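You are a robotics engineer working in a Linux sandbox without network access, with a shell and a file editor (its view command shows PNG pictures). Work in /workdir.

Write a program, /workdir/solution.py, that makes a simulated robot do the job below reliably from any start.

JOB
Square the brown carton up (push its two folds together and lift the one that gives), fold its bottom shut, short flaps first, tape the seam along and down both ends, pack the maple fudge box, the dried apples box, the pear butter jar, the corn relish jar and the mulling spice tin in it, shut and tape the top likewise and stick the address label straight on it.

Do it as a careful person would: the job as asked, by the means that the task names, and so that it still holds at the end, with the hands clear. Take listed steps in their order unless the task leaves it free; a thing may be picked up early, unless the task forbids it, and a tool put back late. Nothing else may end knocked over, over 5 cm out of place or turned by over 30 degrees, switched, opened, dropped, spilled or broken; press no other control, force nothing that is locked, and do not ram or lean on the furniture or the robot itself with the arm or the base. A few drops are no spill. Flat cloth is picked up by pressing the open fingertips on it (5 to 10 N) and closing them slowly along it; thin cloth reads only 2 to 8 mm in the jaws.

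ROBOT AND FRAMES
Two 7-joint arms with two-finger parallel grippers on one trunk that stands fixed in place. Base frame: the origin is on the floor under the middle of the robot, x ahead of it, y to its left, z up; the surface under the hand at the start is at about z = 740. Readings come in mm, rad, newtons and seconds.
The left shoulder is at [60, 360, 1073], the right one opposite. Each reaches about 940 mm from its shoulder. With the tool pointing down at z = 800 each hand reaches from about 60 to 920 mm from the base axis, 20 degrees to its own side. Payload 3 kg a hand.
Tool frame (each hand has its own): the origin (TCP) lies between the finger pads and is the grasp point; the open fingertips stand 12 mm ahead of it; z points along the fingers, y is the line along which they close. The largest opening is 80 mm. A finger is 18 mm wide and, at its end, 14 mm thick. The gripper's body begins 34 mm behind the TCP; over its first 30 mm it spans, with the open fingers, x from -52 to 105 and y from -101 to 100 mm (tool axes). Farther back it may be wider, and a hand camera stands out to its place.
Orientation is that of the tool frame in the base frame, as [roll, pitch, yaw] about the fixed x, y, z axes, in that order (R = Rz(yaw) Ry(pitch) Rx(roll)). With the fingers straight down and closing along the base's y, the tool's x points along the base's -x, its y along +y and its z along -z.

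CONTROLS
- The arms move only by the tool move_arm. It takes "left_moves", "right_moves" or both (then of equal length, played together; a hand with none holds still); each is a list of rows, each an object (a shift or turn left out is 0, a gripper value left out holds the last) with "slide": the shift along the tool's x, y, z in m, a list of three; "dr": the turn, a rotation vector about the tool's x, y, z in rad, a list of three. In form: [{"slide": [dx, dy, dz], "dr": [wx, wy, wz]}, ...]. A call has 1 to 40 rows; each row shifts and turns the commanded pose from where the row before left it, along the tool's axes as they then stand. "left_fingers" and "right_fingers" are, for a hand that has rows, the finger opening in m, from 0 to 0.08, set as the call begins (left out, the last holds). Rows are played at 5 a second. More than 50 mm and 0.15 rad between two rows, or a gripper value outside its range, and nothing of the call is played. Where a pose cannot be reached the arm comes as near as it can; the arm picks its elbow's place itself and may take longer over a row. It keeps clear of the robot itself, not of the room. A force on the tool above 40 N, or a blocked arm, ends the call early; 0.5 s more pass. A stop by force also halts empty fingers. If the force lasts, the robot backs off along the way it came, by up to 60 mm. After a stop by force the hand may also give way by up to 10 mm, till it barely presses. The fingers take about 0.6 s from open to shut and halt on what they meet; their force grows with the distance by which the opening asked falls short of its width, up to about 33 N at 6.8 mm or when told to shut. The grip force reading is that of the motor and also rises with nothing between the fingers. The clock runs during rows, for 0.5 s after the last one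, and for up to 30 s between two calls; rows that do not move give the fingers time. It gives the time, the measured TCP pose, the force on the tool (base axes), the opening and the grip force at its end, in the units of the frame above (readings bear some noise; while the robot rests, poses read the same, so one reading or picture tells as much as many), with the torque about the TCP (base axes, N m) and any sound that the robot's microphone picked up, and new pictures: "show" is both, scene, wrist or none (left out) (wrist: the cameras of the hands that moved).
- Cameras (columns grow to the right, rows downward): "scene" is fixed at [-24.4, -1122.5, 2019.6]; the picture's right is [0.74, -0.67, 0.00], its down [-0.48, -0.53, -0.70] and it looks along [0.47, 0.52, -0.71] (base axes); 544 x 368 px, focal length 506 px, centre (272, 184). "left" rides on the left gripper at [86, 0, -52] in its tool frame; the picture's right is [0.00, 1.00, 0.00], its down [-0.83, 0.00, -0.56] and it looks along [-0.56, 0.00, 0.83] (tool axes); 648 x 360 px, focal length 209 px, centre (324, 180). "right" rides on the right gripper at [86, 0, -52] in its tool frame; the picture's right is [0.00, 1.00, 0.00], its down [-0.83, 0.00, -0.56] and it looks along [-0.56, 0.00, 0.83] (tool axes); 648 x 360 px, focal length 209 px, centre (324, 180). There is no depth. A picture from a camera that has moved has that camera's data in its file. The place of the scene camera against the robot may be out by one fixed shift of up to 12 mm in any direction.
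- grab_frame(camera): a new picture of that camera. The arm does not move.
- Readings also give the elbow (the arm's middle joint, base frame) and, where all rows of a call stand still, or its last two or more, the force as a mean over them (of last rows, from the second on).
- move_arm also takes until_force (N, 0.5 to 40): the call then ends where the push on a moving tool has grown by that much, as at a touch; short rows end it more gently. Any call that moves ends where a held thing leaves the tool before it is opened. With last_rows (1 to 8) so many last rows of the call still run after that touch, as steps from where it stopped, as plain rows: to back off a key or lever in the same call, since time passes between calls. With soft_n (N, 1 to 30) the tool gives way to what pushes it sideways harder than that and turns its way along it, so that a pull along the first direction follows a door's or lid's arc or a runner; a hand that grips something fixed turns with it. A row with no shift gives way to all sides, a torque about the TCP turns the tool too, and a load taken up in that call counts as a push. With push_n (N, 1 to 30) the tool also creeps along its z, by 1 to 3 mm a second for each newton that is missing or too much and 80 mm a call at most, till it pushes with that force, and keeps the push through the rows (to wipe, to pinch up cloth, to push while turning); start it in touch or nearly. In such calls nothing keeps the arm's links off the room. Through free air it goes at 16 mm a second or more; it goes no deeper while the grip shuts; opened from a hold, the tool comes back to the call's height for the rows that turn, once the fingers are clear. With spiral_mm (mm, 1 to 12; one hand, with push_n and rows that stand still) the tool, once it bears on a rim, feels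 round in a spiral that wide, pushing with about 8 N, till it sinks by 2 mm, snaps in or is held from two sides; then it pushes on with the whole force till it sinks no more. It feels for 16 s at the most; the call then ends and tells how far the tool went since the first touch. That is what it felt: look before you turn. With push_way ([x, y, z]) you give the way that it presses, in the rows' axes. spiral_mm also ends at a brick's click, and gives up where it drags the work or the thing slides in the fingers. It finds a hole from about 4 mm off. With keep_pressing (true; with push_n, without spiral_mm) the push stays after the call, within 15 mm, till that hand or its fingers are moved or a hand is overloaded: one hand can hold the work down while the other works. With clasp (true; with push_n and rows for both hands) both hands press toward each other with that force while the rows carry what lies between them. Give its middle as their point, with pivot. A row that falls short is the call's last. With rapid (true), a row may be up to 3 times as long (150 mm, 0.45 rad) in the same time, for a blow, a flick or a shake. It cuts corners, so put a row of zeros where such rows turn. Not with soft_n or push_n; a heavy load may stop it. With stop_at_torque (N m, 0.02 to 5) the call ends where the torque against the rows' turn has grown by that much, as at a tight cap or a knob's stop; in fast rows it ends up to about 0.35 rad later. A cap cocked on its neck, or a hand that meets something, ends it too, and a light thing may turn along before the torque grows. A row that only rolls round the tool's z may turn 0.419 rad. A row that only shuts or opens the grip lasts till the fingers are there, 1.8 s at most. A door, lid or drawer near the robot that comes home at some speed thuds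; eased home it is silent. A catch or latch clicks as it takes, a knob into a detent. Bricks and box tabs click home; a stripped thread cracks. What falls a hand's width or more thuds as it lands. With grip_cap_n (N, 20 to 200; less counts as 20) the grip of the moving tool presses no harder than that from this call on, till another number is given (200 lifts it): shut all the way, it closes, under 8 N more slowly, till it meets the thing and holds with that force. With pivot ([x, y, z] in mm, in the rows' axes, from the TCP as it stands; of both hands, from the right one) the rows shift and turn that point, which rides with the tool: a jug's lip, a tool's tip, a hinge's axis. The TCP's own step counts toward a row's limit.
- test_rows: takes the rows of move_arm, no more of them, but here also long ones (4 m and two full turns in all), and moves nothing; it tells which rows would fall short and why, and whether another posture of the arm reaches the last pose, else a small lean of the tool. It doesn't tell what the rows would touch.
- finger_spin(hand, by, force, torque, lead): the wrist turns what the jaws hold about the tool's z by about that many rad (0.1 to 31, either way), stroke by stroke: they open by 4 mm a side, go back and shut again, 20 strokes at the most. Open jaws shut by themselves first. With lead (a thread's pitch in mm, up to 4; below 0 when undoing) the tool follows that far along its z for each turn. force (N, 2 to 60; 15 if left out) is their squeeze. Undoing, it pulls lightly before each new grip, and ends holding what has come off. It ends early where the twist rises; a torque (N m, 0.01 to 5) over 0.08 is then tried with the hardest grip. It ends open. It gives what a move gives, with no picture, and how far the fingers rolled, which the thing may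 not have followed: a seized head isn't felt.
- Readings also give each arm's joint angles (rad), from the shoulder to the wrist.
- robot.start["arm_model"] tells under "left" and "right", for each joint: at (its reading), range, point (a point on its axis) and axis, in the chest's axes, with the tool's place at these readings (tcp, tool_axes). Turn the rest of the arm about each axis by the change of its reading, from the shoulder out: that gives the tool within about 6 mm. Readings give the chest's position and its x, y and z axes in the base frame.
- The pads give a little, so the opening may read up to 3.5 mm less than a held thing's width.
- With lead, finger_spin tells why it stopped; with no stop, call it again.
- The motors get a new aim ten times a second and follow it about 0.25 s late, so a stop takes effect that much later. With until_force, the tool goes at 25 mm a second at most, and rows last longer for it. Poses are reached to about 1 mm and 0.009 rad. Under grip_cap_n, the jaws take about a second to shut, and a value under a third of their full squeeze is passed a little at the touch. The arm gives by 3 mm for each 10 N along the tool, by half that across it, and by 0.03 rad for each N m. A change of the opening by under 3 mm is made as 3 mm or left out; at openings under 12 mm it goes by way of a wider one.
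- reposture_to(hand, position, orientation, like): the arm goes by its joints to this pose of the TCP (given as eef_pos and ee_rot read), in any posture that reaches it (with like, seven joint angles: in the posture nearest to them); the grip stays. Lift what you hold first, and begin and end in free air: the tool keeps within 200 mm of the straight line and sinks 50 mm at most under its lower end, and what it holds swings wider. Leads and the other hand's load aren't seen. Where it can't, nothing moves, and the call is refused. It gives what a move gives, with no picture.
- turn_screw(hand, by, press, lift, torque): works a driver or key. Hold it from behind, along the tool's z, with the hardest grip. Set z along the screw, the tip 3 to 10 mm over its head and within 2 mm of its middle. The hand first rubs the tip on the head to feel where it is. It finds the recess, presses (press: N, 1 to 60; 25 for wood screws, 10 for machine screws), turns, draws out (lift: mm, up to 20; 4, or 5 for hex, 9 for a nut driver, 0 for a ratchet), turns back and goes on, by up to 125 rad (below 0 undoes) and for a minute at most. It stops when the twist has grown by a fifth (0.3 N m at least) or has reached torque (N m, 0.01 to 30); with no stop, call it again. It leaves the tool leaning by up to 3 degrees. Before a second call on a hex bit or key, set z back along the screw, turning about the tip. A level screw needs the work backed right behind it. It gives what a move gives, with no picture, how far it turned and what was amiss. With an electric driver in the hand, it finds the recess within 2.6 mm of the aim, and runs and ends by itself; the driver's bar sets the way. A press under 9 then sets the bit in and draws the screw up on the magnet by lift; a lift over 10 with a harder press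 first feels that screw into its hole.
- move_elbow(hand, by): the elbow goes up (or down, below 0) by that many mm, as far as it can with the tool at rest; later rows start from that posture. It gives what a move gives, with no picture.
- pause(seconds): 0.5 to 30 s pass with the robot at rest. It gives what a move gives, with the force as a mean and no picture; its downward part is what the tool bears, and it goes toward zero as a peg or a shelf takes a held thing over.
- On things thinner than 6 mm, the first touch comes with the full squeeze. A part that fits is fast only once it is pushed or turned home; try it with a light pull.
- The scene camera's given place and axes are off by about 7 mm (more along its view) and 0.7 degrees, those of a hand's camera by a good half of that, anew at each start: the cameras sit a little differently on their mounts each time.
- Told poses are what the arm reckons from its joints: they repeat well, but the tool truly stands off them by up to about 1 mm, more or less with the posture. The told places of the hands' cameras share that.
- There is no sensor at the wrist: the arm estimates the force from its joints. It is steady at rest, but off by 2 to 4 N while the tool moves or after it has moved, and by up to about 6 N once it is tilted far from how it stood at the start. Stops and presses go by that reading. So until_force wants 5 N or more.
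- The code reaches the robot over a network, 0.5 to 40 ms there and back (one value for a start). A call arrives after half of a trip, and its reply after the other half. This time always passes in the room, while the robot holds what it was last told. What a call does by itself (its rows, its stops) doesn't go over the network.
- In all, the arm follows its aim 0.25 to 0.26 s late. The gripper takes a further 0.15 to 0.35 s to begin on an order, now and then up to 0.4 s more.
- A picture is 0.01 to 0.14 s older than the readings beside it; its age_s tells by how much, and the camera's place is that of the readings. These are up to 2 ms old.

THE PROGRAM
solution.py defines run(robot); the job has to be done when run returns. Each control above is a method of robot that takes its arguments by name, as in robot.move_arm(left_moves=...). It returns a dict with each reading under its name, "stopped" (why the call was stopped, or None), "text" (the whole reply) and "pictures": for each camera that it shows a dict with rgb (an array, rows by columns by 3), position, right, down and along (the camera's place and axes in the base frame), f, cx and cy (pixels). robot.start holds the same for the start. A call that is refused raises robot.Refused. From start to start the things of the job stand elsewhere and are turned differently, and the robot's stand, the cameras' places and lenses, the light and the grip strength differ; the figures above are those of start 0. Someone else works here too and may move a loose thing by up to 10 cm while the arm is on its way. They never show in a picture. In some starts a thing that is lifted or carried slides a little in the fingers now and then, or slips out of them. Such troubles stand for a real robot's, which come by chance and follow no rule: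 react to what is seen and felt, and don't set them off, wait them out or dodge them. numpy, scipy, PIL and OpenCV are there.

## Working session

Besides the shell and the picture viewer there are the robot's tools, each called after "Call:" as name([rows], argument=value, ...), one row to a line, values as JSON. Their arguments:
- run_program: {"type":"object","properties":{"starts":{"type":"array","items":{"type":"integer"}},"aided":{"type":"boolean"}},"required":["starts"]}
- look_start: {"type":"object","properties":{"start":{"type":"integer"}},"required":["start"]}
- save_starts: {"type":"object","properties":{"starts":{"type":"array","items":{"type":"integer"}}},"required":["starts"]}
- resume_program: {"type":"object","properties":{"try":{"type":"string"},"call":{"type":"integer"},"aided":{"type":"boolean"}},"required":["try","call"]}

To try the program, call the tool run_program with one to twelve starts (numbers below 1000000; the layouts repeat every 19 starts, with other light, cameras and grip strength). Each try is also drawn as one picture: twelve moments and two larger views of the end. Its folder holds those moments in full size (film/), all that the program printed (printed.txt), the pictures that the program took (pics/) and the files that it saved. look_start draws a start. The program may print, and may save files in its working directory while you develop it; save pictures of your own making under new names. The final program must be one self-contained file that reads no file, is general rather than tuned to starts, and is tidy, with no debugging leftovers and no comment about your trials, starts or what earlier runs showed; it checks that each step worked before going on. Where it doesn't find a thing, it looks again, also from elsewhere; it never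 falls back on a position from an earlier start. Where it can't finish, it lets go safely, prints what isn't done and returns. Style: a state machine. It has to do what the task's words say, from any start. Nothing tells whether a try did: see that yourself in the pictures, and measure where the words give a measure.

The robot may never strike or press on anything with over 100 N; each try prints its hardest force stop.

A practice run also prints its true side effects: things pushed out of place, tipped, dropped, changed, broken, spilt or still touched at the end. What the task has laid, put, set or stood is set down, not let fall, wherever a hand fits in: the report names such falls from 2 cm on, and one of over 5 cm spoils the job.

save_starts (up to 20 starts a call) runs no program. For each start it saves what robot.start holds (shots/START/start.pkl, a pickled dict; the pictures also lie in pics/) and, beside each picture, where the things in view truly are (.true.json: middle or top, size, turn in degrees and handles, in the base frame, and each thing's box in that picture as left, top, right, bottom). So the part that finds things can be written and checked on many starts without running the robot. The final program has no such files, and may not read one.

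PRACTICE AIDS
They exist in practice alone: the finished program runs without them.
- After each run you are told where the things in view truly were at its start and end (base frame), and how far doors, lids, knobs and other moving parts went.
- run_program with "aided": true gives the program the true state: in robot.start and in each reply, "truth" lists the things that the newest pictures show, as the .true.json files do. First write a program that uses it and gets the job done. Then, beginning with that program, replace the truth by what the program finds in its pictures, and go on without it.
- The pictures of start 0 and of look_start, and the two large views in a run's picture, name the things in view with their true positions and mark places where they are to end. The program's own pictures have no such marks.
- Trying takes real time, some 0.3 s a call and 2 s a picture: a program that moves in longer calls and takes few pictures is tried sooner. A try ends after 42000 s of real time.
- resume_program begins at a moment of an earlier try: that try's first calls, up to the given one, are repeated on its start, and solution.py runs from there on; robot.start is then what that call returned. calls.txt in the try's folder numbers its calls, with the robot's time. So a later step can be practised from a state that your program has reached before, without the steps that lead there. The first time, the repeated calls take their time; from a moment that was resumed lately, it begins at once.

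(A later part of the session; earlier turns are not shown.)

```bash
cd /workdir; cat src/60_skills.py
```

```text
# ---------------------------------------------------------------- skills

# Where the two hands look at the table from: x, y, z, yaw and tilt.
STATIONS = [((620, 150, 1010, 0, 0), (620, -380, 1010, 0, 0)),
            ((700, 130, 960, -80, -20), (700, -480, 960, -80, -20)),
            ((620, -20, 960, 60, 5), (700, -450, 960, 80, 5)),
            ((600, 270, 940, -25, 0), (670, -600, 950, 0, 0)),
            ((640, 140, 930, -10, 10), (700, -230, 950, 25, 10))]
LOW_HOVER = 820.0
GUN_UP = Pose((650, -520, 1060), down(0))
GUN_ASIDE = GUN_UP.swung(GUN_UP.p, EX, 75)


def other_hand(hand):
    return RIGHT if hand == LEFT else LEFT


def around(frame, reach):
    x, y, _ = frame.p
    return x - reach, x + reach, y - reach, y + reach


def within(a, b, mm, degrees):
    distance, angle = a.gap(b)
    return distance <= mm and angle <= degrees


def require(condition, otherwise):
    if not condition:
        raise Trouble(otherwise)


class Skills:
    """What the robot knows of the table, and the moves that the steps of the job share."""

    def __init__(self, robot):
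        self.body = Body(robot)
        self.eyes = Eyes(self.body)
        self.layout = self.carton = None
        self.held = {}
        self.handle_seen, self.gun_slide = np.zeros(3), np.zeros(3)

    @property
    def free_height(self):
        """A height of the TCP at which a hand passes over everything."""
        return TABLE + self.carton.top + FLAP + 45 if self.carton else 880.0

    def travel(self, poses, **options):
        self.body.travel(poses, self.free_height, **options)

    def stand_by(self, *hands):
        away = {hand: REST[hand] for hand in hands if not within(self.body.aim[hand], REST[hand], 15, 10)}
        if away:
            self.travel(away, fingers=dict.fromkeys(away, 80))
        for hand in away:
            self.body.rest(hand)

    def visit(self, station):
        """Takes both hands to a station and gives their shots."""
        poses = {hand: Pose((x, y, max(z, self.free_height)), down(yaw, tilt))
                 for hand, (x, y, z, yaw, tilt) in zip(HANDS, station)}
        self.travel(poses, fingers=dict.fromkeys(HANDS, 80))
        return [self.eyes.shoot(hand) for hand in HANDS]

    # ---- the goods

    def carton_room(self):
        return self.carton.solids(self.carton.frame) if self.carton else flat_solids(self.layout.flat)

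    def see_good(self, good, views, reach):
        """Finds a good near where it last stood; tells whether it did."""
        frame = find_good(views, good, around(good.frame, reach), self.layout.obstacles(but=good))
        if frame:
            good.frame = level(*frame.p, good.frame.yaw + (0 if good.round else wrap(frame.yaw - good.frame.yaw, 180)))
        return frame is not None

    def come_over(self, hand, good, pose, opening):
        """Hovers over a good; gives the pose corrected for where it is, or None if it was moved."""
        planned = good.frame
        self.stand_by(other_hand(hand))
        self.travel({hand: pose.raised(LOW_HOVER)}, fingers={hand: opening})
        require(self.see_good(good, self.eyes.look(hand), 110), "the %s is not where it was" % good.name)
        return good.frame @ planned.inv() @ pose if within(good.frame, planned, 7, 7) else None

    def take(self, hand, good, grasp):
        """Closes a hand on a good; tells whether it did."""
        pose = self.come_over(hand, good, grasp_pose(good, good.frame, grasp), good.width + SPARE_OPENING)
        if pose is None:
            return False
        require(self.body.go(hand, pose.raised(LOW_HOVER), pose, step=10, until_force=12),
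                "the fingers met something over the %s" % good.name)
        width = self.body.grip(hand, 0, grip_cap_n=20)
        require(abs(width - good.width + 2) < 6, "the %s is not in the jaws" % good.name)
        self.held[hand] = good, pose
        return True

    def still_holds(self, hand):
        good, _ = self.held[hand]
        require(self.body.width(hand) > good.width - 12, "the %s has slipped out" % good.name)

    def set_down(self, hand, pose):
        """Lowers the held good from above a pose till it stands, lets go and rises."""
        good, _ = self.held[hand]
        self.still_holds(hand)
        self.body.go(hand, pose.moved(EZ * 16), step=15)
        self.body.go(hand, pose.moved(-EZ * 2), step=3, until_force=7)
        self.body.grip(hand, good.width + SPARE_OPENING, grip_cap_n=200)
        del self.held[hand]
        self.body.go(hand, self.body.aim[hand].raised(LOW_HOVER + 15), step=15)

    def park(self, good, hand, grasp, spot):
        if self.take(hand, good, grasp):
            start, goal = self.body.aim[hand], grasp_pose(good, spot, grasp._replace(yaw=spot.yaw, roll=0))
            lift = 200 if self.carton else carry_height(good, start, goal, self.layout.obstacles(but=good))
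            self.body.shift(hand, EZ * 25, step=8)
            self.body.travel({hand: goal.moved(EZ * lift)}, start.p[2] + lift, step=25)
            good.frame = spot
            self.set_down(hand, goal)
            require(self.see_good(good, self.eyes.look(hand), 50), "the %s is not where it was put" % good.name)

    def draw_out(self, good, hand, pose, shift):
        pose = self.come_over(hand, good, pose, 0)
        if pose:
            self.body.go(hand, pose.raised(LOW_HOVER), pose.moved(EZ * 4), step=10, until_force=12)
            self.body.go(hand, pose.moved(-EZ * 3), pose.moved(shift - EZ * 3), step=4)
            self.body.go(hand, self.body.aim[hand].raised(LOW_HOVER + 15), step=15)
            good.frame = good.frame.moved(shift / 2)
            require(self.see_good(good, self.eyes.look(hand), 80), "the %s is not where it was drawn" % good.name)

    def make_ready(self, goods):
        """Moves one of these goods toward a place from which it can be packed."""
        for plan, move in ((self.layout.parking_move, self.park), (self.layout.sliding_move, self.draw_out)):
            for good in goods:
                how = plan(good, self.carton_room())
                if how:
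                    return move(good, *how)
        raise Trouble("there is no way to move the %s" % goods[0].name)

    # ---- the carton

    def see_flat(self, views):
        """Finds the flat carton near where it last lay; tells whether it has stayed there."""
        before = self.layout.flat
        frame, score = fit(lying_solids(2), before, views, 110, 15, 10.0)
        require(score > 0.25, "the flat carton is not where it was")
        self.layout.flat = frame
        return within(frame, before, 8, 4)

    def see_lying(self, views, angles):
        """Finds the lying carton and gives how far it stands open."""
        self.layout.flat, opened, score = find_lying_carton(views, self.layout.flat, angles)
        require(score > 0.25, "the lying carton is not where it was")
        return opened

    def see_carton(self, views, flaps=None, skews=(0,)):
        """Measures the standing carton; tells whether it has stayed where it was."""
        before = self.carton.frame
        score = self.carton.measure(views, 110, flaps or {}, skews)
        if score < 0.25:
            self.carton.frame = before
            raise Trouble("the carton does not stand where it did")
        return within(self.carton.frame, before, 8, 4)

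    def watch_pose(self, hand):
        """A pose from which a hand looks down at the carton over one of its corners."""
        carton, side = self.carton, 1 if hand == RIGHT else -1
        height = max(carton.top + 130, self.free_height - TABLE)
        return Pose(carton.frame.at(-130 * side, 120 * side, height), down(carton.frame.yaw - 131 + 90 * side))

    def watch(self, flaps=None, skews=(0,)):
        """Measures the carton from two opposite corners, and gives the views."""
        self.travel({hand: self.watch_pose(hand) for hand in HANDS}, fingers=dict.fromkeys(HANDS, 80))
        views = self.eyes.look(*HANDS)
        self.see_carton(views, flaps, skews)
        return views

    def approach(self, hovers, fingers):
        """Brings hands to poses that go by the carton's place; tells whether it has stayed there."""
        self.travel(hovers, fingers=fingers)
        return self.see_carton(self.eyes.look(*HANDS))

    def on_flap(self, side, angle, radius, tilt, along=0.0):
        """The pose with the fingertips on the outer face of an upper flap, were it at this angle."""
        edge = np.interp(angle + tilt - 90, (-8, 8), (-9, 9))
        return tips_at(self.carton.on_flap(side, angle, radius, along), down(self.carton.inward(side), tilt), edge)

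    def carry_by_flap(self, side, goal):
        """Pinches an upright flap with the right hand and takes the carton to a goal."""
        carton, body = self.carton, self.body

        def pinch(radius):
            angle = carton.upper[side]
            return Pose(carton.on_flap(side, angle, radius, face=0), down(carton.inward(side) + 90))

        self.stand_by(LEFT)
        if self.approach({RIGHT: pinch(110)}, {RIGHT: 40}):
            require(body.go(RIGHT, pinch(110), pinch(60), step=10, until_force=10), "the fingers met the flap's edge")
            require(2 < body.grip(RIGHT, 0) < 6, "the flap is not in the jaws")
            start = body.aim[RIGHT]
            end = goal @ carton.frame.inv() @ start
            body.go(RIGHT, start.moved(EZ * 3), end.moved(EZ * 3), end, step=10, swing=4)
            carton.frame = goal
            body.grip(RIGHT, 40)
            body.shift(RIGHT, EZ * 60, step=20)

    def draw_by_top(self, goal):
        """Presses on the shut top with the right hand and draws the carton to a goal."""
        carton, body = self.carton, self.body

        def palm(height):
            return tips_at(carton.over(0, 0, height), down(carton.frame.yaw - 180))

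        self.stand_by(LEFT)
        if self.approach({RIGHT: palm(70)}, {RIGHT: 80}):
            body.go(RIGHT, palm(70), palm(8), step=20)
            body.go(RIGHT, palm(-6), step=4)
            carton.frame = goal
            body.go(RIGHT, palm(-6), step=8, swing=3)
            body.go(RIGHT, palm(60), step=15)

    # ---- the tape gun

    def see_gun(self, views):
        """Finds the gun near where it last lay; tells whether it has stayed there."""
        before = self.layout.gun
        frame, score = fit(gun_solids(), before, views, 110, 15)
        require(score > 0.4, "the tape gun is not where it was")
        self.layout.gun = frame
        return within(frame, before, 8, 4)

    def see_handle(self):
        view, = self.eyes.look(RIGHT)
        return find_handle(view, self.body.pose(RIGHT))

    def gun_sits_well(self):
        """Measures how far the gun has slid in the jaws."""
        require(self.body.width(RIGHT) > 15, "the tape gun has slipped out")
        slide = self.see_handle() - self.handle_seen
        if np.abs(slide - self.gun_slide).max() > 1.5:
            self.gun_slide = slide
        return np.abs(self.gun_slide).max() < 6

    def lay_gun_down(self):
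        body, pose = self.body, self.layout.gun @ gun_grip(self.gun_slide)
        body.go(RIGHT, pose.moved(EZ * 15), step=12)
        body.go(RIGHT, pose.moved(-EZ), step=3, until_force=12)
        body.grip(RIGHT, 55)
        del self.held[RIGHT]
        body.go(RIGHT, body.aim[RIGHT].raised(860), step=20)

    def return_gun(self):
        """Takes the gun from free air to its place."""
        self.body.go(RIGHT, GUN_ASIDE, GUN_UP, step=20, swing=4)
        self.gun_sits_well()
        self.body.go(RIGHT, (self.layout.gun @ gun_grip(self.gun_slide)).moved(EZ * 70), step=20, swing=4)
        self.body.settle(RIGHT)
        self.gun_sits_well()
        self.lay_gun_down()

    def take_gun(self):
        """Lifts the gun by its handle and swings it out; takes it anew if it slides."""
        body = self.body
        for _ in range(6):
            for height in (920, 835):
                body.travel({RIGHT: (self.layout.gun @ gun_grip()).raised(height)}, height, fingers={RIGHT: 55})
                stayed = self.see_gun(self.eyes.look(RIGHT))
            if not stayed:
                continue
            pose = self.layout.gun @ gun_grip()
            require(body.go(RIGHT, pose.raised(835), pose, step=10, until_force=12), "the fingers met the tape gun")
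            require(abs(body.grip(RIGHT, 0, grip_cap_n=200) - 22) < 3, "the tape gun is not in the jaws")
            self.held[RIGHT] = None, pose
            self.handle_seen, self.gun_slide = self.see_handle(), np.zeros(3)
            body.shift(RIGHT, EZ * 30, step=5)
            if not self.gun_sits_well():
                self.lay_gun_down()
                continue
            body.go(RIGHT, pose.raised(850), GUN_UP, step=14, swing=3)
            body.go(RIGHT, GUN_ASIDE, swing=4)
            if self.gun_sits_well():
                return
            self.return_gun()
        raise Trouble("the tape gun does not stay in the jaws")

    def roller_pose(self, x, height, lean):
        """The pose that has the gun's roller at a point along the seam, the gun leaning forward."""
        seam = self.carton.frame.R[:, 0]
        s, c = sin_cos(lean)
        R = axes(np.cross(EZ, seam), -EZ * c - seam * s)
        return Pose(self.carton.over(x, 0, height) - R @ ROLLER, R) @ gun_grip(self.gun_slide)

    def roll(self, *points, step=4.0, swing=3.0):
        self.body.go(RIGHT, *(self.roller_pose(*point) for point in points), step=step, swing=swing)

    def bear_on(self, point, lean, way, lag):
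        """Advances the roller till it lags behind its aim; gives the aim that presses by this lag."""
        point, way = vec(*point), vec(*way)
        for _ in range(8):
            self.roll((*point, lean), step=3)
            roller = self.body.pose(RIGHT) @ gun_grip(self.gun_slide).inv() @ ROLLER
            behind = (point - (self.carton.frame.inv() @ roller - EZ * self.carton.top)[[0, 2]]) @ way
            if behind > 0.55 * lag:
                return point + way * (lag - behind)
            point = point + way * 3
        raise Trouble("the roller does not meet the carton")
```

```bash
cd /workdir; cat src/45_body.py src/dbg.py
```

```text
# ---------------------------------------------------------------- the robot

REST = {LEFT: Pose((520, 330, 1060), down(0)), RIGHT: Pose((540, -480, 1060), down(0))}
REST_JOINTS = np.radians([0, 0, 0, 130, 0, 50, 0])
MIDDLE_YAW = {LEFT: -75.0, RIGHT: 50.0}
YAW_RANGE = 150.0


class Trouble(Exception):
    """A step did not work as planned."""


class Body:
    """The two arms, moved along poses given in the base frame."""

    def __init__(self, robot):
        self.robot = robot
        self.state = robot.start
        self.aim = {hand: self.pose(hand) for hand in HANDS}
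        chest = Pose(robot.start["chest position"])
        self.chain = {hand: Chain(robot.start["arm_model"][hand], chest) for hand in HANDS}

    def pose(self, hand):
        R = Rotation.from_euler("xyz", self.state[hand + "_ee_rot"]).as_matrix()
        return Pose(self.state[hand + "_eef_pos"], R)

    def force(self, hand):
        return np.array(self.state[hand + "_contact_force"])

    def width(self, hand):
        return self.state[hand + "_width"]

    def joints(self, hand):
        return np.array(self.state[hand + "_joint angles"])

    def heard(self, sound):
        return any(line.startswith("heard") and sound in line for line in self.state["text"].split("\n"))

    def reaches(self, hand, pose):
        if abs(wrap(look_yaw(pose) - MIDDLE_YAW[hand])) > YAW_RANGE:
            return False
        return self.chain[hand].solve(pose, REST_JOINTS) is not None

    def solids(self, hand):
        """The gripper, then the wrist and the forearm."""
        tool = self.pose(hand)
        points = self.chain[hand].forward(self.joints(hand))[1]
        forearm = points[3] - points[5]
        return hand_solids(self.width(hand), tool) + [
            drum(0, 0, 55, -270, -100, tool),
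            drum(0, 0, 70, -70, np.linalg.norm(forearm), Pose(points[5], axes(forearm, EZ)))]

    def settle(self, *hands):
        """In free air, takes the measured poses as the commanded ones."""
        for hand in hands:
            self.aim[hand] = self.pose(hand)

    def play(self, tracks, fingers=None, **options):
        """Plays one pose a row for each hand; gives False if a touch that was asked for ended it."""
        count = len(next(iter(tracks.values())))
        for first in range(0, count, 40):
            call = dict(options)
            for hand, poses in tracks.items():
                steps = [a.inv() @ b for a, b in zip([self.aim[hand]] + poses[first:], poses[first:first + 40])]
                call[hand + "_moves"] = [{"slide": (step.p / 1000).tolist(),
                                          "dr": Rotation.from_matrix(step.R).as_rotvec().tolist()}
                                         for step in steps]
                self.aim[hand] = poses[first + len(steps) - 1]
                if fingers and hand in fingers and first == 0:
                    call[hand + "_fingers"] = fingers[hand] / 1000
            self.state = self.robot.move_arm(**call)
            short = "short by" in self.state["text"]
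            if short or self.state["stopped"]:
                self.settle(*tracks)
                if short or "until_force" not in options:
                    raise Trouble("a move was cut short: %s" % (self.state["stopped"] or "out of reach"))
                return False
        return True

    def follow(self, paths, step=40.0, swing=8.0, **options):
        """Moves hands through equally many waypoints, by step mm and swing degrees a row at most."""
        tracks = {hand: [] for hand in paths}
        last = {hand: self.aim[hand] for hand in paths}
        for waypoints in zip(*paths.values()):
            gaps = [last[hand].gap(pose) for hand, pose in zip(paths, waypoints)]
            rows = max(1, *(math.ceil(max(mm / step, deg / swing) - 1e-6) for mm, deg in gaps))
            for hand, pose in zip(paths, waypoints):
                tracks[hand] += [last[hand].toward(pose, (i + 1) / rows) for i in range(rows)]
                last[hand] = pose
        return self.play(tracks, **options)

    def together(self, keys, **options):
        """Moves both hands through a list of {hand: pose}."""
        return self.follow({hand: [key[hand] for key in keys] for hand in HANDS}, **options)

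    def go(self, hand, *poses, opening=None, **options):
        fingers = None if opening is None else {hand: opening}
        return self.follow({hand: poses}, fingers=fingers, **options)

    def shift(self, hand, by, **options):
        return self.go(hand, self.aim[hand].moved(by), **options)

    def route(self, hand, pose, height):
        """Waypoints up to a height, over and down to a pose, the wrist turning the way it can."""
        start = self.aim[hand]
        first = start.raised(max(start.p[2], height))
        last = pose.raised(max(pose.p[2], height))
        a, b = (wrap(look_yaw(end) - MIDDLE_YAW[hand]) for end in (start, pose))
        halfway = first.swung(first.p, EZ, (b - a) / 2).toward(last.swung(last.p, EZ, (a - b) / 2), 0.5)
        return [first, halfway, last, pose]

    def travel(self, poses, height, **options):
        """Takes one or both hands through free air to these poses."""
        self.follow({hand: self.route(hand, pose, height) for hand, pose in poses.items()}, **options)
        self.settle(*poses)

    def rest(self, hand, pose=None):
        """Goes by the joints to the usual posture, from free air."""
        pose = pose or REST[hand]
        like = self.chain[hand].solve(pose, REST_JOINTS)
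        self.state = self.robot.reposture_to(
            hand=hand, position=pose.p.tolist(), like=(REST_JOINTS if like is None else like).tolist(),
            orientation=Rotation.from_matrix(pose.R).as_euler("xyz").tolist())
        self.settle(hand)

    def grip(self, hand, opening, **options):
        """Sets the opening with the hand at rest, and gives the width that results."""
        self.play({hand: [self.aim[hand]] * 3}, {hand: opening}, **options)
        return self.width(hand)


def look_yaw(pose):
    """The yaw that a hand faces, as down() takes it."""
    return yaw_of(pose.R[:, 1]) - 90


class Eyes:
    """The hands' cameras, corrected for their mounts and their colour casts."""

    def __init__(self, body):
        self.body = body
        self.mount = {hand: Pose() for hand in HANDS}
        self.gain = {hand: np.ones(3) for hand in HANDS}

    def shoot(self, hand):
        picture = self.body.robot.grab_frame(camera=hand)["pictures"][hand]
        other = RIGHT if hand == LEFT else LEFT
        return hand, picture, self.body.solids(hand)[:8] + self.body.solids(other)

    def develop(self, shot):
        hand, picture, robot_parts = shot
        view = View(picture, self.mount[hand], self.gain[hand])
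        view.cover(robot_parts)
        return view

    def look(self, *hands):
        return [self.develop(self.shoot(hand)) for hand in hands]

    def calibrate(self, shots, tools):
        """Takes shots of the table, each with its tool pose and opening; tells whether it worked."""
        views = [self.develop(shot) for shot in shots]
        mounts = find_mounts([(shot[0], view, *tool) for shot, view, tool in zip(shots, views, tools)])
        if mounts is None:
            return False
        grid = table_grid(np.arange(600, 900, 6), np.arange(-600, 280, 6), TABLE)
        for hand in HANDS:
            wood = np.vstack([view.read(view.rgb, grid)[view.read(view.free, grid) > 0]
                              for shot, view in zip(shots, views) if shot[0] == hand])
            self.mount[hand] = self.mount[hand] @ mounts[hand]
            self.gain[hand] = self.gain[hand] * WOOD / np.median(wood, 0)
        return True


# ---------------------------------------------------------------- debugging
import io, pickle, base64, zlib, time, traceback
np.set_printoptions(precision=1, suppress=True, linewidth=200)
CHECKPOINT, STOP_AT, HOOK = None, (), None
TRUTH, NOW, RECORDS = {}, {}, []
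def log(*a):
    with open("log.txt", "a") as f: print(*a, file=f)
def short(n):
    w = n.split()[2:]
    return ("k" if w[0] == "back" else w[0][0]) + w[1][0]
class Spy:
    def __init__(s, robot, n=0):
        s.robot, s.n, s.start, s.Refused, s.t, s.last = robot, n, robot.start, robot.Refused, 0, ""
    def __getattr__(s, name):
        def call(**k):
            try: r = getattr(s.robot, name)(**k)
            finally: s.n += 1
            s.t = r.get("time_s", s.t)
            if name == "grab_frame":
                if s.last != name: NOW.clear()
                for t in r.get("truth", []): TRUTH[t["name"]] = NOW[t["name"]] = t
                r["pictures"][k["camera"]]["n"] = s.n
            else:
                out = "  #%d t=%.0f" % (s.n, s.t) + (" repose" if name == "reposture_to" else "")
                for h in HANDS:
                    if h + "_moves" in k or k.get("hand") == h:
                        p = np.array(r[h + "_eef_pos"])
                        out += " %s%s e%s F%s w%.1f" % (h[0].upper(), np.round(p).astype(int), p - s.body.aim[h].p, np.array(r[h + "_contact_force"]), r[h + "_width"])
                known = ("time_s", "left_", "right_", "chest", "left joints", "right joints", "stops so far")
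                log(out, " | ".join(l for l in r["text"].split("\n") if not l.startswith(known))[:260])
            s.last = name
            return r
        return call
class Packer(pickle.Pickler):
    def persistent_id(s, o):
        if isinstance(o, Spy): return "SPY"
        if isinstance(o, type) and o.__name__ in globals() and o.__module__ == Pose.__module__: return o.__name__
def pack_obj(o):
    f = io.BytesIO(); Packer(f).dump(o); return zlib.compress(f.getvalue())
def unpack_obj(b, spy=None):
    u = pickle.Unpickler(io.BytesIO(zlib.decompress(b))); u.persistent_load = lambda k: spy if k == "SPY" else globals()[k]
    return u.load()
_develop = Eyes.develop
def develop(s, shot):
    v = _develop(s, shot); v.meta = (shot[1].get("n"), shot[0], v.frame, s.gain[shot[0]], np.packbits(v.free)); return v
Eyes.develop = develop
def flaps_now():
    return " ".join(sorted("%s%d" % (short(n), t["now"]) for n, t in NOW.items() if "now" in t and n.startswith("brown carton") and t["now"] != 0))
def off(name, frame, key="centre"):
    t = NOW.get(name)
    return "-" if not t else "%s yaw%+.0f tilt%d" % (frame.inv() @ vec(*(t[key][0] if key == "handles" else t[key])), wrap(t["yaw"] - frame.yaw, 180), t["tilt"])
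SCORE = [0]
_fit = fit
def fit(*a, **k):
    r = _fit(*a, **k); SCORE[0] = r[1]; return r
def spy_on(name, tell):
    inner = getattr(Skills, name)
    def outer(s, *a, **k):
        views = next(x for x in a if isinstance(x, list) and isinstance(x[0], View)); t0 = time.process_time()
        rec = dict(kind=name, state=s.state, views=[v.meta for v in views], args=copy.deepcopy([x for x in a if x is not views]), carton=copy.deepcopy(s.carton), flat=s.layout.flat, gun=s.layout.gun, truth=dict(NOW))
        RECORDS.append(rec)
        try:
            r = inner(s, *a, **k); return r
        finally:
            rec["after"] = copy.deepcopy(s.carton)
            log(" >#%d %s %s sc%.2f %.1fs" % (s.body.robot.n, name, tell(s, *a), SCORE[0], time.process_time() - t0))
    setattr(Skills, name, outer)
spy_on("see_good", lambda s, g, *a: "%s %s true %s" % (g.name[:5], g.frame.p[:2], off(g.name, g.frame)))
for _n in ("see_flat", "see_lying"): spy_on(_n, lambda s, *a: "%s %.1f true %s %s" % (s.layout.flat.p[:2], s.layout.flat.yaw, off("brown carton", s.layout.flat), flaps_now()))
spy_on("see_gun", lambda s, *a: "%s %.1f true %s" % (s.layout.gun.p[:2], s.layout.gun.yaw, off("red tape gun", s.layout.gun, "handles")))
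spy_on("see_carton", lambda s, *a: "%s %.1f sk%d %s true %s %s" % (s.carton.frame.p[:2], s.carton.frame.yaw, s.carton.skew, np.array(s.carton.upper, int), off("brown carton", s.carton.frame), flaps_now()))
_handle = Skills.see_handle
def see_handle(s):
    r = _handle(s); log(" >#%d handle %s true %s" % (s.body.robot.n, r, off("red tape gun", s.body.pose(RIGHT), "handles"))); return r
Skills.see_handle = see_handle
def run(robot):
    if CHECKPOINT:
        spy = Spy(robot, CHECKPOINT[0]); job = unpack_obj(base64.b64decode(CHECKPOINT[1]), spy)
    else:
        spy = Spy(robot); job = Job(spy)
    spy.body = job.body
    if HOOK: HOOK(job)
    while job.state and job.state not in STOP_AT:
        state = job.state; t0 = time.time()
        log("== %s #%d t=%.0f" % (state, spy.n, spy.t))
        try: job.step()
        except Exception: print(traceback.format_exc()[-900:]); job.state = None
        if state == "survey" and job.layout:
            L = job.layout; NOW.update(TRUTH)
            log(" > edges", L.front, L.left, "sites", L.flat_site.p[:2], L.work_site.p[:2], "label", off("address label", L.label), "flat", off("brown carton", L.flat), "gun", off("red tape gun", L.gun, "handles"), *[off(g.name, g.frame)[:12] for g in L.goods])
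        if job.state:
            job.body.state = {k: v for k, v in job.body.state.items() if k not in ("pictures", "truth")}
            open("ck_%d_%s.bin" % (spy.n, job.state), "wb").write(pack_obj(job))
        open("seen.bin", "wb").write(pack_obj(RECORDS))
        log("   (%.0f s)" % (time.time() - t0))
    print("ended after %s #%d t=%.0f" % (state, spy.n, spy.t))
```

```bash
cd /workdir; cat src/10_geom.py src/40_things.py
```

```text
import collections
import copy
import functools
import itertools
import math

import cv2
import numpy as np
from scipy import ndimage, optimize, spatial
from scipy.spatial.transform import Rotation

LEFT, RIGHT = "left", "right"
HANDS = (LEFT, RIGHT)
EX, EY, EZ = np.eye(3)
TABLE = 740.0
TIP = 12.0


# ---------------------------------------------------------------- geometry

def vec(*values):
    return np.array(values, float)


def unit(v):
    v = np.asarray(v, float)
    return v / np.linalg.norm(v)


def turn(axis, degrees):
    """Rotation matrix about an axis."""
    return Rotation.from_rotvec(unit(axis) * math.radians(degrees)).as_matrix()


def heading(degrees):
    """Level unit vector at this yaw."""
    return vec(math.cos(math.radians(degrees)), math.sin(math.radians(degrees)), 0)


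def yaw_of(v):
    return math.degrees(math.atan2(v[1], v[0]))


def wrap(degrees, period=360.0):
    return (degrees + period / 2) % period - period / 2


def axes(z, x=None, y=None):
    """Tool axes from the fingers' direction and a hint for x or y."""
    z = unit(z)
    if x is None:
        x = np.cross(y, z)
    x = np.asarray(x, float)
    x = unit(x - z * (x @ z))
    return np.column_stack([x, np.cross(z, x), z])


def down(yaw=0.0, tilt=0.0):
    """Fingers down with the camera looking toward this yaw, and tilted that way."""
    return turn(heading(yaw - 90), tilt) @ axes(-EZ, -heading(yaw))


def sin_cos(degrees):
    return math.sin(math.radians(degrees)), math.cos(math.radians(degrees))


class Pose:
    """A rigid frame: origin p in mm and axes R."""

    def __init__(self, p=(0, 0, 0), R=np.eye(3)):
        self.p = np.array(p, float)
        self.R = np.array(R, float)

    def __matmul__(self, other):
        if isinstance(other, Pose):
            return Pose(self.p + self.R @ other.p, self.R @ other.R)
        return np.asarray(other, float) @ self.R.T + self.p

    def inv(self):
        return Pose(-self.R.T @ self.p, self.R.T)

    def at(self, *point):
        return self @ vec(*point)

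    def moved(self, shift):
        return Pose(self.p + shift, self.R)

    def ahead(self, mm):
        return self.moved(self.R[:, 2] * mm)

    def raised(self, z):
        return Pose((self.p[0], self.p[1], z), self.R)

    def swung(self, centre, axis, degrees):
        R = turn(axis, degrees)
        return Pose(centre + R @ (self.p - centre), R @ self.R)

    def gap(self, other):
        """Distance in mm and angle in degrees to another pose."""
        angle = Rotation.from_matrix(self.R.T @ other.R).magnitude()
        return float(np.linalg.norm(self.p - other.p)), math.degrees(angle)

    def toward(self, other, share):
        rotvec = Rotation.from_matrix(self.R.T @ other.R).as_rotvec()
        R = self.R @ Rotation.from_rotvec(rotvec * share).as_matrix()
        return Pose(self.p + (other.p - self.p) * share, R)

    @property
    def yaw(self):
        return yaw_of(self.R[:, 0])


def level(x, y, z, yaw):
    return Pose((x, y, z), turn(EZ, yaw))


def tips_at(point, R, edge=0.0, inset=0.0):
    """The tool pose with the fingertips at a point; edge picks a spot across their width."""
    return Pose(point - R @ vec(edge, 0, TIP - inset), R)


class Chain:
    """Kinematics of one arm, from the model that the robot gives."""

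    def __init__(self, model, chest):
        self.rest = np.array(model["at"])
        self.low, self.high = np.array(model["range"]).T
        self.points = chest @ np.array(model["point"])
        self.axes = np.array([unit(chest.R @ a) for a in model["axis"]])
        tool = Rotation.from_matrix(np.array(model["tool_axes"]).T).as_matrix()
        self.tool = chest @ Pose(model["tcp"], tool)

    def forward(self, q):
        """Tool pose, joint points and joint axes at these angles."""
        turns = Rotation.from_rotvec(self.axes * (q - self.rest)[:, None]).as_matrix()
        R, p = np.eye(3), np.zeros(3)
        points, joint_axes = np.empty((7, 3)), np.empty((7, 3))
        for i in range(7):
            points[i], joint_axes[i] = R @ self.points[i] + p, R @ self.axes[i]
            R = R @ turns[i]
            p = points[i] - R @ self.points[i]
        return Pose(p, R) @ self.tool, points, joint_axes

    def solve(self, goal, q, margin=0.06, rounds=40):
        """Joint angles near q that reach the goal, or None."""
        q = np.array(q, float)
        low, high = self.low + margin, self.high - margin
        high[3], low[3] = self.high[3] - margin, 0.55
        for _ in range(rounds):
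            tool, points, joint_axes = self.forward(q)
            twist = Rotation.from_matrix(goal.R @ tool.R.T).as_rotvec()
            error = np.r_[(goal.p - tool.p) / 300, twist]
            if np.abs(error).max() < 2e-3:
                return q
            J = np.vstack([np.cross(joint_axes, tool.p - points).T / 300, joint_axes.T])
            for _ in range(2):
                step = J.T @ np.linalg.solve(J @ J.T + 2e-3 * np.eye(6), error)
                J = J * ~(((q <= low) & (step < 0)) | ((q >= high) & (step > 0)))
            q = np.clip(q + step * min(1, 0.4 / max(np.abs(step).max(), 1e-9)), low, high)
        return None


# ---------------------------------------------------------------- the things of the job

# A colour is its tones against the wood, and how far they may stray.
YELLOW = (0.10, -0.03, -0.37), (0.25, 0.12, 0.13)
GREEN = (-0.13, -0.58, -0.15), (0.40, 0.20, 0.20)
GOLD = (-0.05, -0.06, -0.30), (0.40, 0.12, 0.13)
WHITE = (0.35, -0.19, 0.35), (0.28, 0.10, 0.13)
MAROON = (-0.80, 0.40, 0.30), (0.40, 0.22, 0.15)
RED = (-0.45, 0.85, 0.27), (0.40, 0.28, 0.20)
TIMBER = (0.0, 0.0, 0.0), (0.60, 0.10, 0.13)

HALF_LONG, HALF_WIDE, BOARD, FLAP = 105.0, 75.0, 3.5, 75.0
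LONG_HINGE, SHORT_HINGE = 55.6, 52.0
STRAIGHT, SHUT = (0, 0, 0, 0), (90, 90, 90, 90)
RIGHT_SIDE, FAR_END, LEFT_SIDE, NEAR_END = range(4)

LABEL_LONG, LABEL_WIDE, LABEL_HIGH = 114.0, 76.0, 75.0
ROLLER = vec(238, -33, 29.5)


def gun_solids(frame=Pose()):
    """The tape gun on its side, in a frame under its handle: handle, hub, roll, roller."""
    return [block((-58, -10, 14), (68, 10, 46), frame), drum(129.5, 28, 38, 8, 56.5, frame),
            drum(129.5, 28, 53, 8, 56, frame), drum(238, -33, 10, 3, 55, frame)]


def gun_grip(slide=(0, 0, 0)):
    """The tool's pose in the gun's frame, after a slide as find_handle gives it."""
    return Pose((48, 0, 29.5), down(0)) @ Pose((slide[0], 0, slide[1]), turn(EY, slide[2]))


def feeder_solids(frame=Pose()):
    """The label and its feeder, in a frame under the label's free end."""
    half = LABEL_WIDE / 2
    return [block((0, -half, LABEL_HIGH - 0.3), (LABEL_LONG, half, LABEL_HIGH), frame),
            block((23, -59, 0), (141, 59, LABEL_HIGH - 1), frame)]


class Good:
    """One of the things to be packed; its frame stands on the table under its middle."""

    def __init__(self, name, size, colour):
        self.name, self.colour = name, colour
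        self.round = size[0] == size[1]
        self.size = self.length, self.width, self.height = size
        self.frame = None
        self.packed = False

    def solids(self, frame=Pose()):
        if self.round:
            return [drum(0, 0, self.width / 2, 0, self.height, frame)]
        half = vec(self.length, self.width, 0) / 2
        return [block(-half, half + (0, 0, self.height), frame)]


def the_goods():
    return [Good("maple fudge box", (85, 48, 36), YELLOW),
            Good("dried apples box", (75, 50, 44), GREEN),
            Good("mulling spice tin", (54, 54, 40), MAROON),
            Good("corn relish jar", (48, 48, 47), WHITE),
            Good("pear butter jar", (48, 48, 47), GOLD)]


def carton_solids(frame, skew, upper, lower):
    """Four walls, four upper and four lower flaps, round the z of a frame in their middle.

    Sides come in the order +y, -x, -y, +x; a flap is straight at 0 and shut at 90 degrees.
    """
    a, b = EX * HALF_LONG, heading(skew) * HALF_WIDE
    walls, flaps = [], {1: [], -1: []}
    for k, (middle, way) in enumerate(((b, -a), (-a, -b), (-b, a), (a, b))):
        half, hinge = np.linalg.norm(way), SHORT_HINGE if k % 2 else LONG_HINGE
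        side = frame @ level(*middle, yaw_of(way))
        walls.append(block((-half, -BOARD, -hinge), (half, 0, hinge), side))
        for up, angle in ((1, upper[k]), (-1, lower[k])):
            fold = side @ Pose((0, -BOARD / 2, up * hinge), turn(EX, -up * angle))
            flaps[up].append(block((3 - half, -BOARD / 2, 0), (half - 3, BOARD / 2, up * FLAP), fold))
    return walls + flaps[1] + flaps[-1]


def lying_solids(opened):
    """The carton on its front wall, in a frame under that wall's middle, x toward the far fold."""
    middle = vec(0, 0, BOARD) + HALF_WIDE * turn(EY, -opened)[:, 0]
    return carton_solids(Pose(middle, np.column_stack([-EX, -EZ, -EY])), opened, STRAIGHT, STRAIGHT)


class Carton:
    """The standing carton; its frame is on the table under it, x along the seam toward the robot."""

    def __init__(self, frame, skew):
        self.frame, self.skew = frame, skew
        self.upper, self.lower = list(STRAIGHT), STRAIGHT

    @property
    def middle(self):
        return LONG_HINGE + (FLAP if self.lower == STRAIGHT else BOARD / 2)

    @property
    def top(self):
        """The height of the shut long flaps over the table."""
        return self.middle + LONG_HINGE + BOARD / 2

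    def solids(self, frame=Pose()):
        return carton_solids(frame @ Pose(EZ * self.middle), self.skew, self.upper, self.lower)

    def over(self, x, y, height=0.0):
        """A point given from the middle of the shut top."""
        return self.frame.at(x, y, self.top + height)

    def inward(self, side):
        """The yaw that points from a side to the middle."""
        return self.frame.yaw - 90 + 90 * side

    def on_flap(self, side, angle, radius, along=0.0, face=1):
        """A point on the outer (1) or inner (-1) face of an upper flap, were it at this angle."""
        s, c = sin_cos(angle)
        reach, hinge = (HALF_LONG, SHORT_HINGE) if side % 2 else (HALF_WIDE, LONG_HINGE)
        out = reach + BOARD / 2 - radius * s + face * BOARD / 2 * c
        up = self.middle + hinge + radius * c + face * BOARD / 2 * s
        return self.frame.at(along, 0, up) - heading(self.inward(side)) * out

    def flap_support(self, views, side, angle, spread):
        """How well an upper flap's edges would show at this angle."""
        trial = copy.copy(self)
        trial.upper = self.upper[:side] + [angle] + self.upper[side + 1:]
        others = trial.solids()
        flap = others.pop(4 + side)
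        score, length = edge_score([flap], self.frame, views, 8.0, others, spread)
        return score * length / (length + 150)

    def measure(self, views, reach, flaps, skews):
        """Fits the place, the skew and the flaps {side: (low, high)}; gives the fit's score."""
        self.frame, _ = fit(self.solids(), self.frame, views, reach, 6 + reach / 5, 10.0)
        for spread, step in ((1, 3.0), (0, 1.0)):
            for side, (low, high) in flaps.items():
                if not spread:
                    low, high = self.upper[side] - 3, self.upper[side] + 3
                self.upper[side] = max(np.arange(low, high + 0.1, step),
                                       key=lambda angle: self.flap_support(views, side, angle, spread))
            found = []
            for self.skew in self.skew + step * np.array(skews):
                found.append((*fit(self.solids(), self.frame, views, 0, 2, 10.0, keep=1), self.skew))
            self.frame, score, self.skew = max(found, key=lambda result: result[1])
        return score


# ---------------------------------------------------------------- finding them

def likeness(tones, colour):
    middle, stray = colour
    return np.exp(-0.5 * (((tones - np.float32(middle)) / np.float32(stray)) ** 2).sum(-1))


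def colour_map(views, colour, grid):
    """How much the points of a grid look like a colour, and in how many views they show."""
    sight = np.array([view.read(view.free, grid) > 0 for view in views])
    like = np.array([view.read(likeness(view.tones(), colour), grid) for view in views])
    return (like * sight).sum(0) / np.maximum(sight.sum(0), 1), sight.sum(0)


def colour_places(views, faces, colour, area, yaws, taken=(), keep=3):
    """Where in an area (x0, x1, y0, y1) the tops of these solids match a colour: (match, frame)."""
    cell = 2.0
    reach = max(np.linalg.norm(face.corners[:, :2], axis=1).max() for face in faces) + 12
    rim = math.ceil(reach / cell)
    xs, ys = (np.arange(low - rim * cell, high + rim * cell, cell) for low, high in (area[:2], area[2:]))
    top = max(face.corners[:, 2].max() for face in faces)
    grid = table_grid(xs, ys, TABLE + top)
    like = colour_map(views, colour, grid)[0].astype(np.float32)
    for solid in taken:
        like[solid.distance(grid * (1, 1, 0) + (0, 0, solid.corners[:, 2].mean())) < 2] = 0
    local = table_grid(*[np.arange(-rim, rim + 1) * cell] * 2, 0)
    scores = []
    for yaw in yaws:
        spots = local @ turn(EZ, yaw)
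        outside = np.min([(spots @ face.normals[:-2].T - face.offsets[:-2]).max(-1) for face in faces], 0)
        inner, band = outside < -1, (outside > 3) & (outside < 10)
        scores.append(cv2.filter2D(like, -1, inner / inner.sum() - 0.8 * band / band.sum()))
    best, which = np.max(scores, 0)[rim:-rim, rim:-rim], np.argmax(scores, 0)[rim:-rim, rim:-rim]
    peaks = np.argwhere((best == ndimage.maximum_filter(best, 15)) & (best > 0.15))
    peaks = sorted(peaks, key=lambda p: -best[p[0], p[1]])[:keep]
    return [(best[i, j], level(xs[i + rim], ys[j + rim], TABLE, yaws[which[i, j]])) for i, j in peaks]


def find_shape(views, solids, faces, colour, area, yaws, taken=()):
    """The frame of a thing known by its shape and the colour of some top faces, or None."""
    found = []
    for match, frame in colour_places(views, faces, colour, area, yaws, taken):
        swing = yaws[1] - yaws[0] if len(yaws) > 1 else 0
        frame, score = fit(solids, frame, views, 3, swing, keep=1)
        if score > 0.42 and match + score > 0.85:
            found.append((match + score, frame))
    return max(found, key=lambda pair: pair[0])[1] if found else None


def find_good(views, good, area, taken=()):
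    yaws = [0] if good.round else np.arange(-90, 90, 7.5)
    return find_shape(views, good.solids(), good.solids(), good.colour, area, yaws, taken)


def find_gun(views, area):
    return find_shape(views, gun_solids(), gun_solids()[:2], RED, area, np.arange(-180, 180, 5.0))


def find_handle(view, tool):
    """How the gun's red handle lies in the jaws: the tool's shift along its x and z, and its pitch."""
    red = np.tanh((view.tones()[..., 1] - 0.55) * 5)
    handle = gun_solids()[0].wire

    def misfit(slide):
        uv = view.pixels(tool @ gun_grip(slide).inv() @ handle)
        hull = cv2.convexHull((np.clip(uv[uv[:, 0] != -1000], -3000, 3000) * 16).astype(np.int32))
        mask = cv2.fillConvexPoly(np.zeros(red.shape, np.uint8), hull, 255, cv2.LINE_AA, 4)
        return -float((mask * red).sum())

    first = min((vec(0, z, pitch) for z in range(-30, 9, 3) for pitch in (-10, 0, 10)), key=misfit)
    options = {"initial_simplex": first + 3 * np.eye(4, 3), "xatol": 0.1, "fatol": np.inf}
    return optimize.minimize(misfit, first, method="Nelder-Mead", options=options).x


def find_label(views, area):
    """The frame under the label's free end, x along the label, or None."""
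    middle = Pose((LABEL_LONG / 2, 0, 0))
    sheet = [block((-LABEL_LONG / 2, -LABEL_WIDE / 2, 0), (LABEL_LONG / 2, LABEL_WIDE / 2, LABEL_HIGH))]
    found = [fit(feeder_solids(), frame @ level(0, 0, 0, half_turn) @ middle.inv(), views, 15, 8)
             for _, frame in colour_places(views, sheet, WHITE, area, np.arange(-90, 90, 6.0), keep=2)
             for half_turn in (0, 180)]
    frame, score = max(found, key=lambda pair: pair[1], default=(None, 0))
    return fit(feeder_solids()[:1], frame, views, 3, 2, keep=1)[0] if score > 0.5 else None


def find_flat_carton(views, area):
    """Looks for the two dark slots of the flat carton, then for its edges."""
    xs, ys = np.arange(area[0] - 140, area[1] + 140, 2.0), np.arange(area[2] - 140, area[3] + 140, 2.0)
    grid = table_grid(xs, ys, TABLE + 3 * BOARD)
    wood, sight = colour_map(views, TIMBER, grid)
    dark = np.max([view.read(-view.tones()[..., 0] * view.free, grid) for view in views], 0)
    lines = np.clip(cv2.morphologyEx(dark, cv2.MORPH_TOPHAT, np.ones((9, 9), np.uint8)), 0, 0.8)
    local = table_grid(*[np.arange(-70, 71) * 2.0] * 2, 0)
    places = []
    for yaw in np.arange(-180, 0, 2.0):
        x, y, _ = np.abs(np.moveaxis(local @ turn(EZ, yaw), 2, 0))
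        slots, board = (x < 3) & (y > 58) & (y < 128), (x < 100) & (y < 120) & (x > 12)
        score = cv2.filter2D(lines, -1, slots / slots.sum() - board / board.sum())
        score *= cv2.filter2D(wood.astype(np.float32), -1, board / board.sum())
        i, j = np.unravel_index(score[70:-70, 70:-70].argmax(), (len(xs) - 140, len(ys) - 140))
        places.append((score[i + 70, j + 70], level(xs[i + 70], ys[j + 70], TABLE, yaw)))
    slot = Pose((HALF_LONG - 2 * HALF_WIDE, 0, 0))
    found = [fit(lying_solids(2), frame @ level(0, 0, 0, half_turn) @ slot, views, 9, 2, 10, keep=2)
             for _, frame in sorted(places, key=lambda pair: -pair[0])[:2] for half_turn in (0, 180)]
    frame, score = max(found, key=lambda pair: pair[1])
    return frame if score > 0.3 else None


def find_lying_carton(views, frame, angles):
    """The carton lying near a frame, opened by one of these angles: (frame, angle, score)."""
    found = [(*fit(lying_solids(angle), frame, views, 30, 6, 12.0, keep=2), angle) for angle in angles]
    frame, _, angle = max(found, key=lambda result: result[1])
    found = [(*fit(lying_solids(angle + more), frame, views, 3, 1, 10.0, keep=1), angle + more)
             for more in (-2, -1, 0, 1, 2)]
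    frame, score, angle = max(found, key=lambda result: result[1])
    return frame, angle, score


def find_table_edges(views):
    """The x of the table's front edge and the y of its left edge."""
    xs, ys = np.arange(400, 960, 2.0), np.arange(-700, 700, 2.0)
    grid = table_grid(xs, ys, TABLE)
    bare = np.zeros(grid.shape[:2])
    for view in views:
        _, red, blue = np.moveaxis(view.read(view.tones(), grid), 2, 0)
        bare += np.where((red < -0.13) & (blue > 0.22), 1, -0.5) * (view.read(view.free, grid) > 0)
    off = np.sign(bare)
    front = np.cumsum(off[:, (ys > -500) & (ys < 250)].sum(1))
    left = np.cumsum(off[xs > xs[front.argmax()]].sum(0)[::-1])
    return xs[front.argmax()] + 1, ys[::-1][left.argmax()] - 1
```

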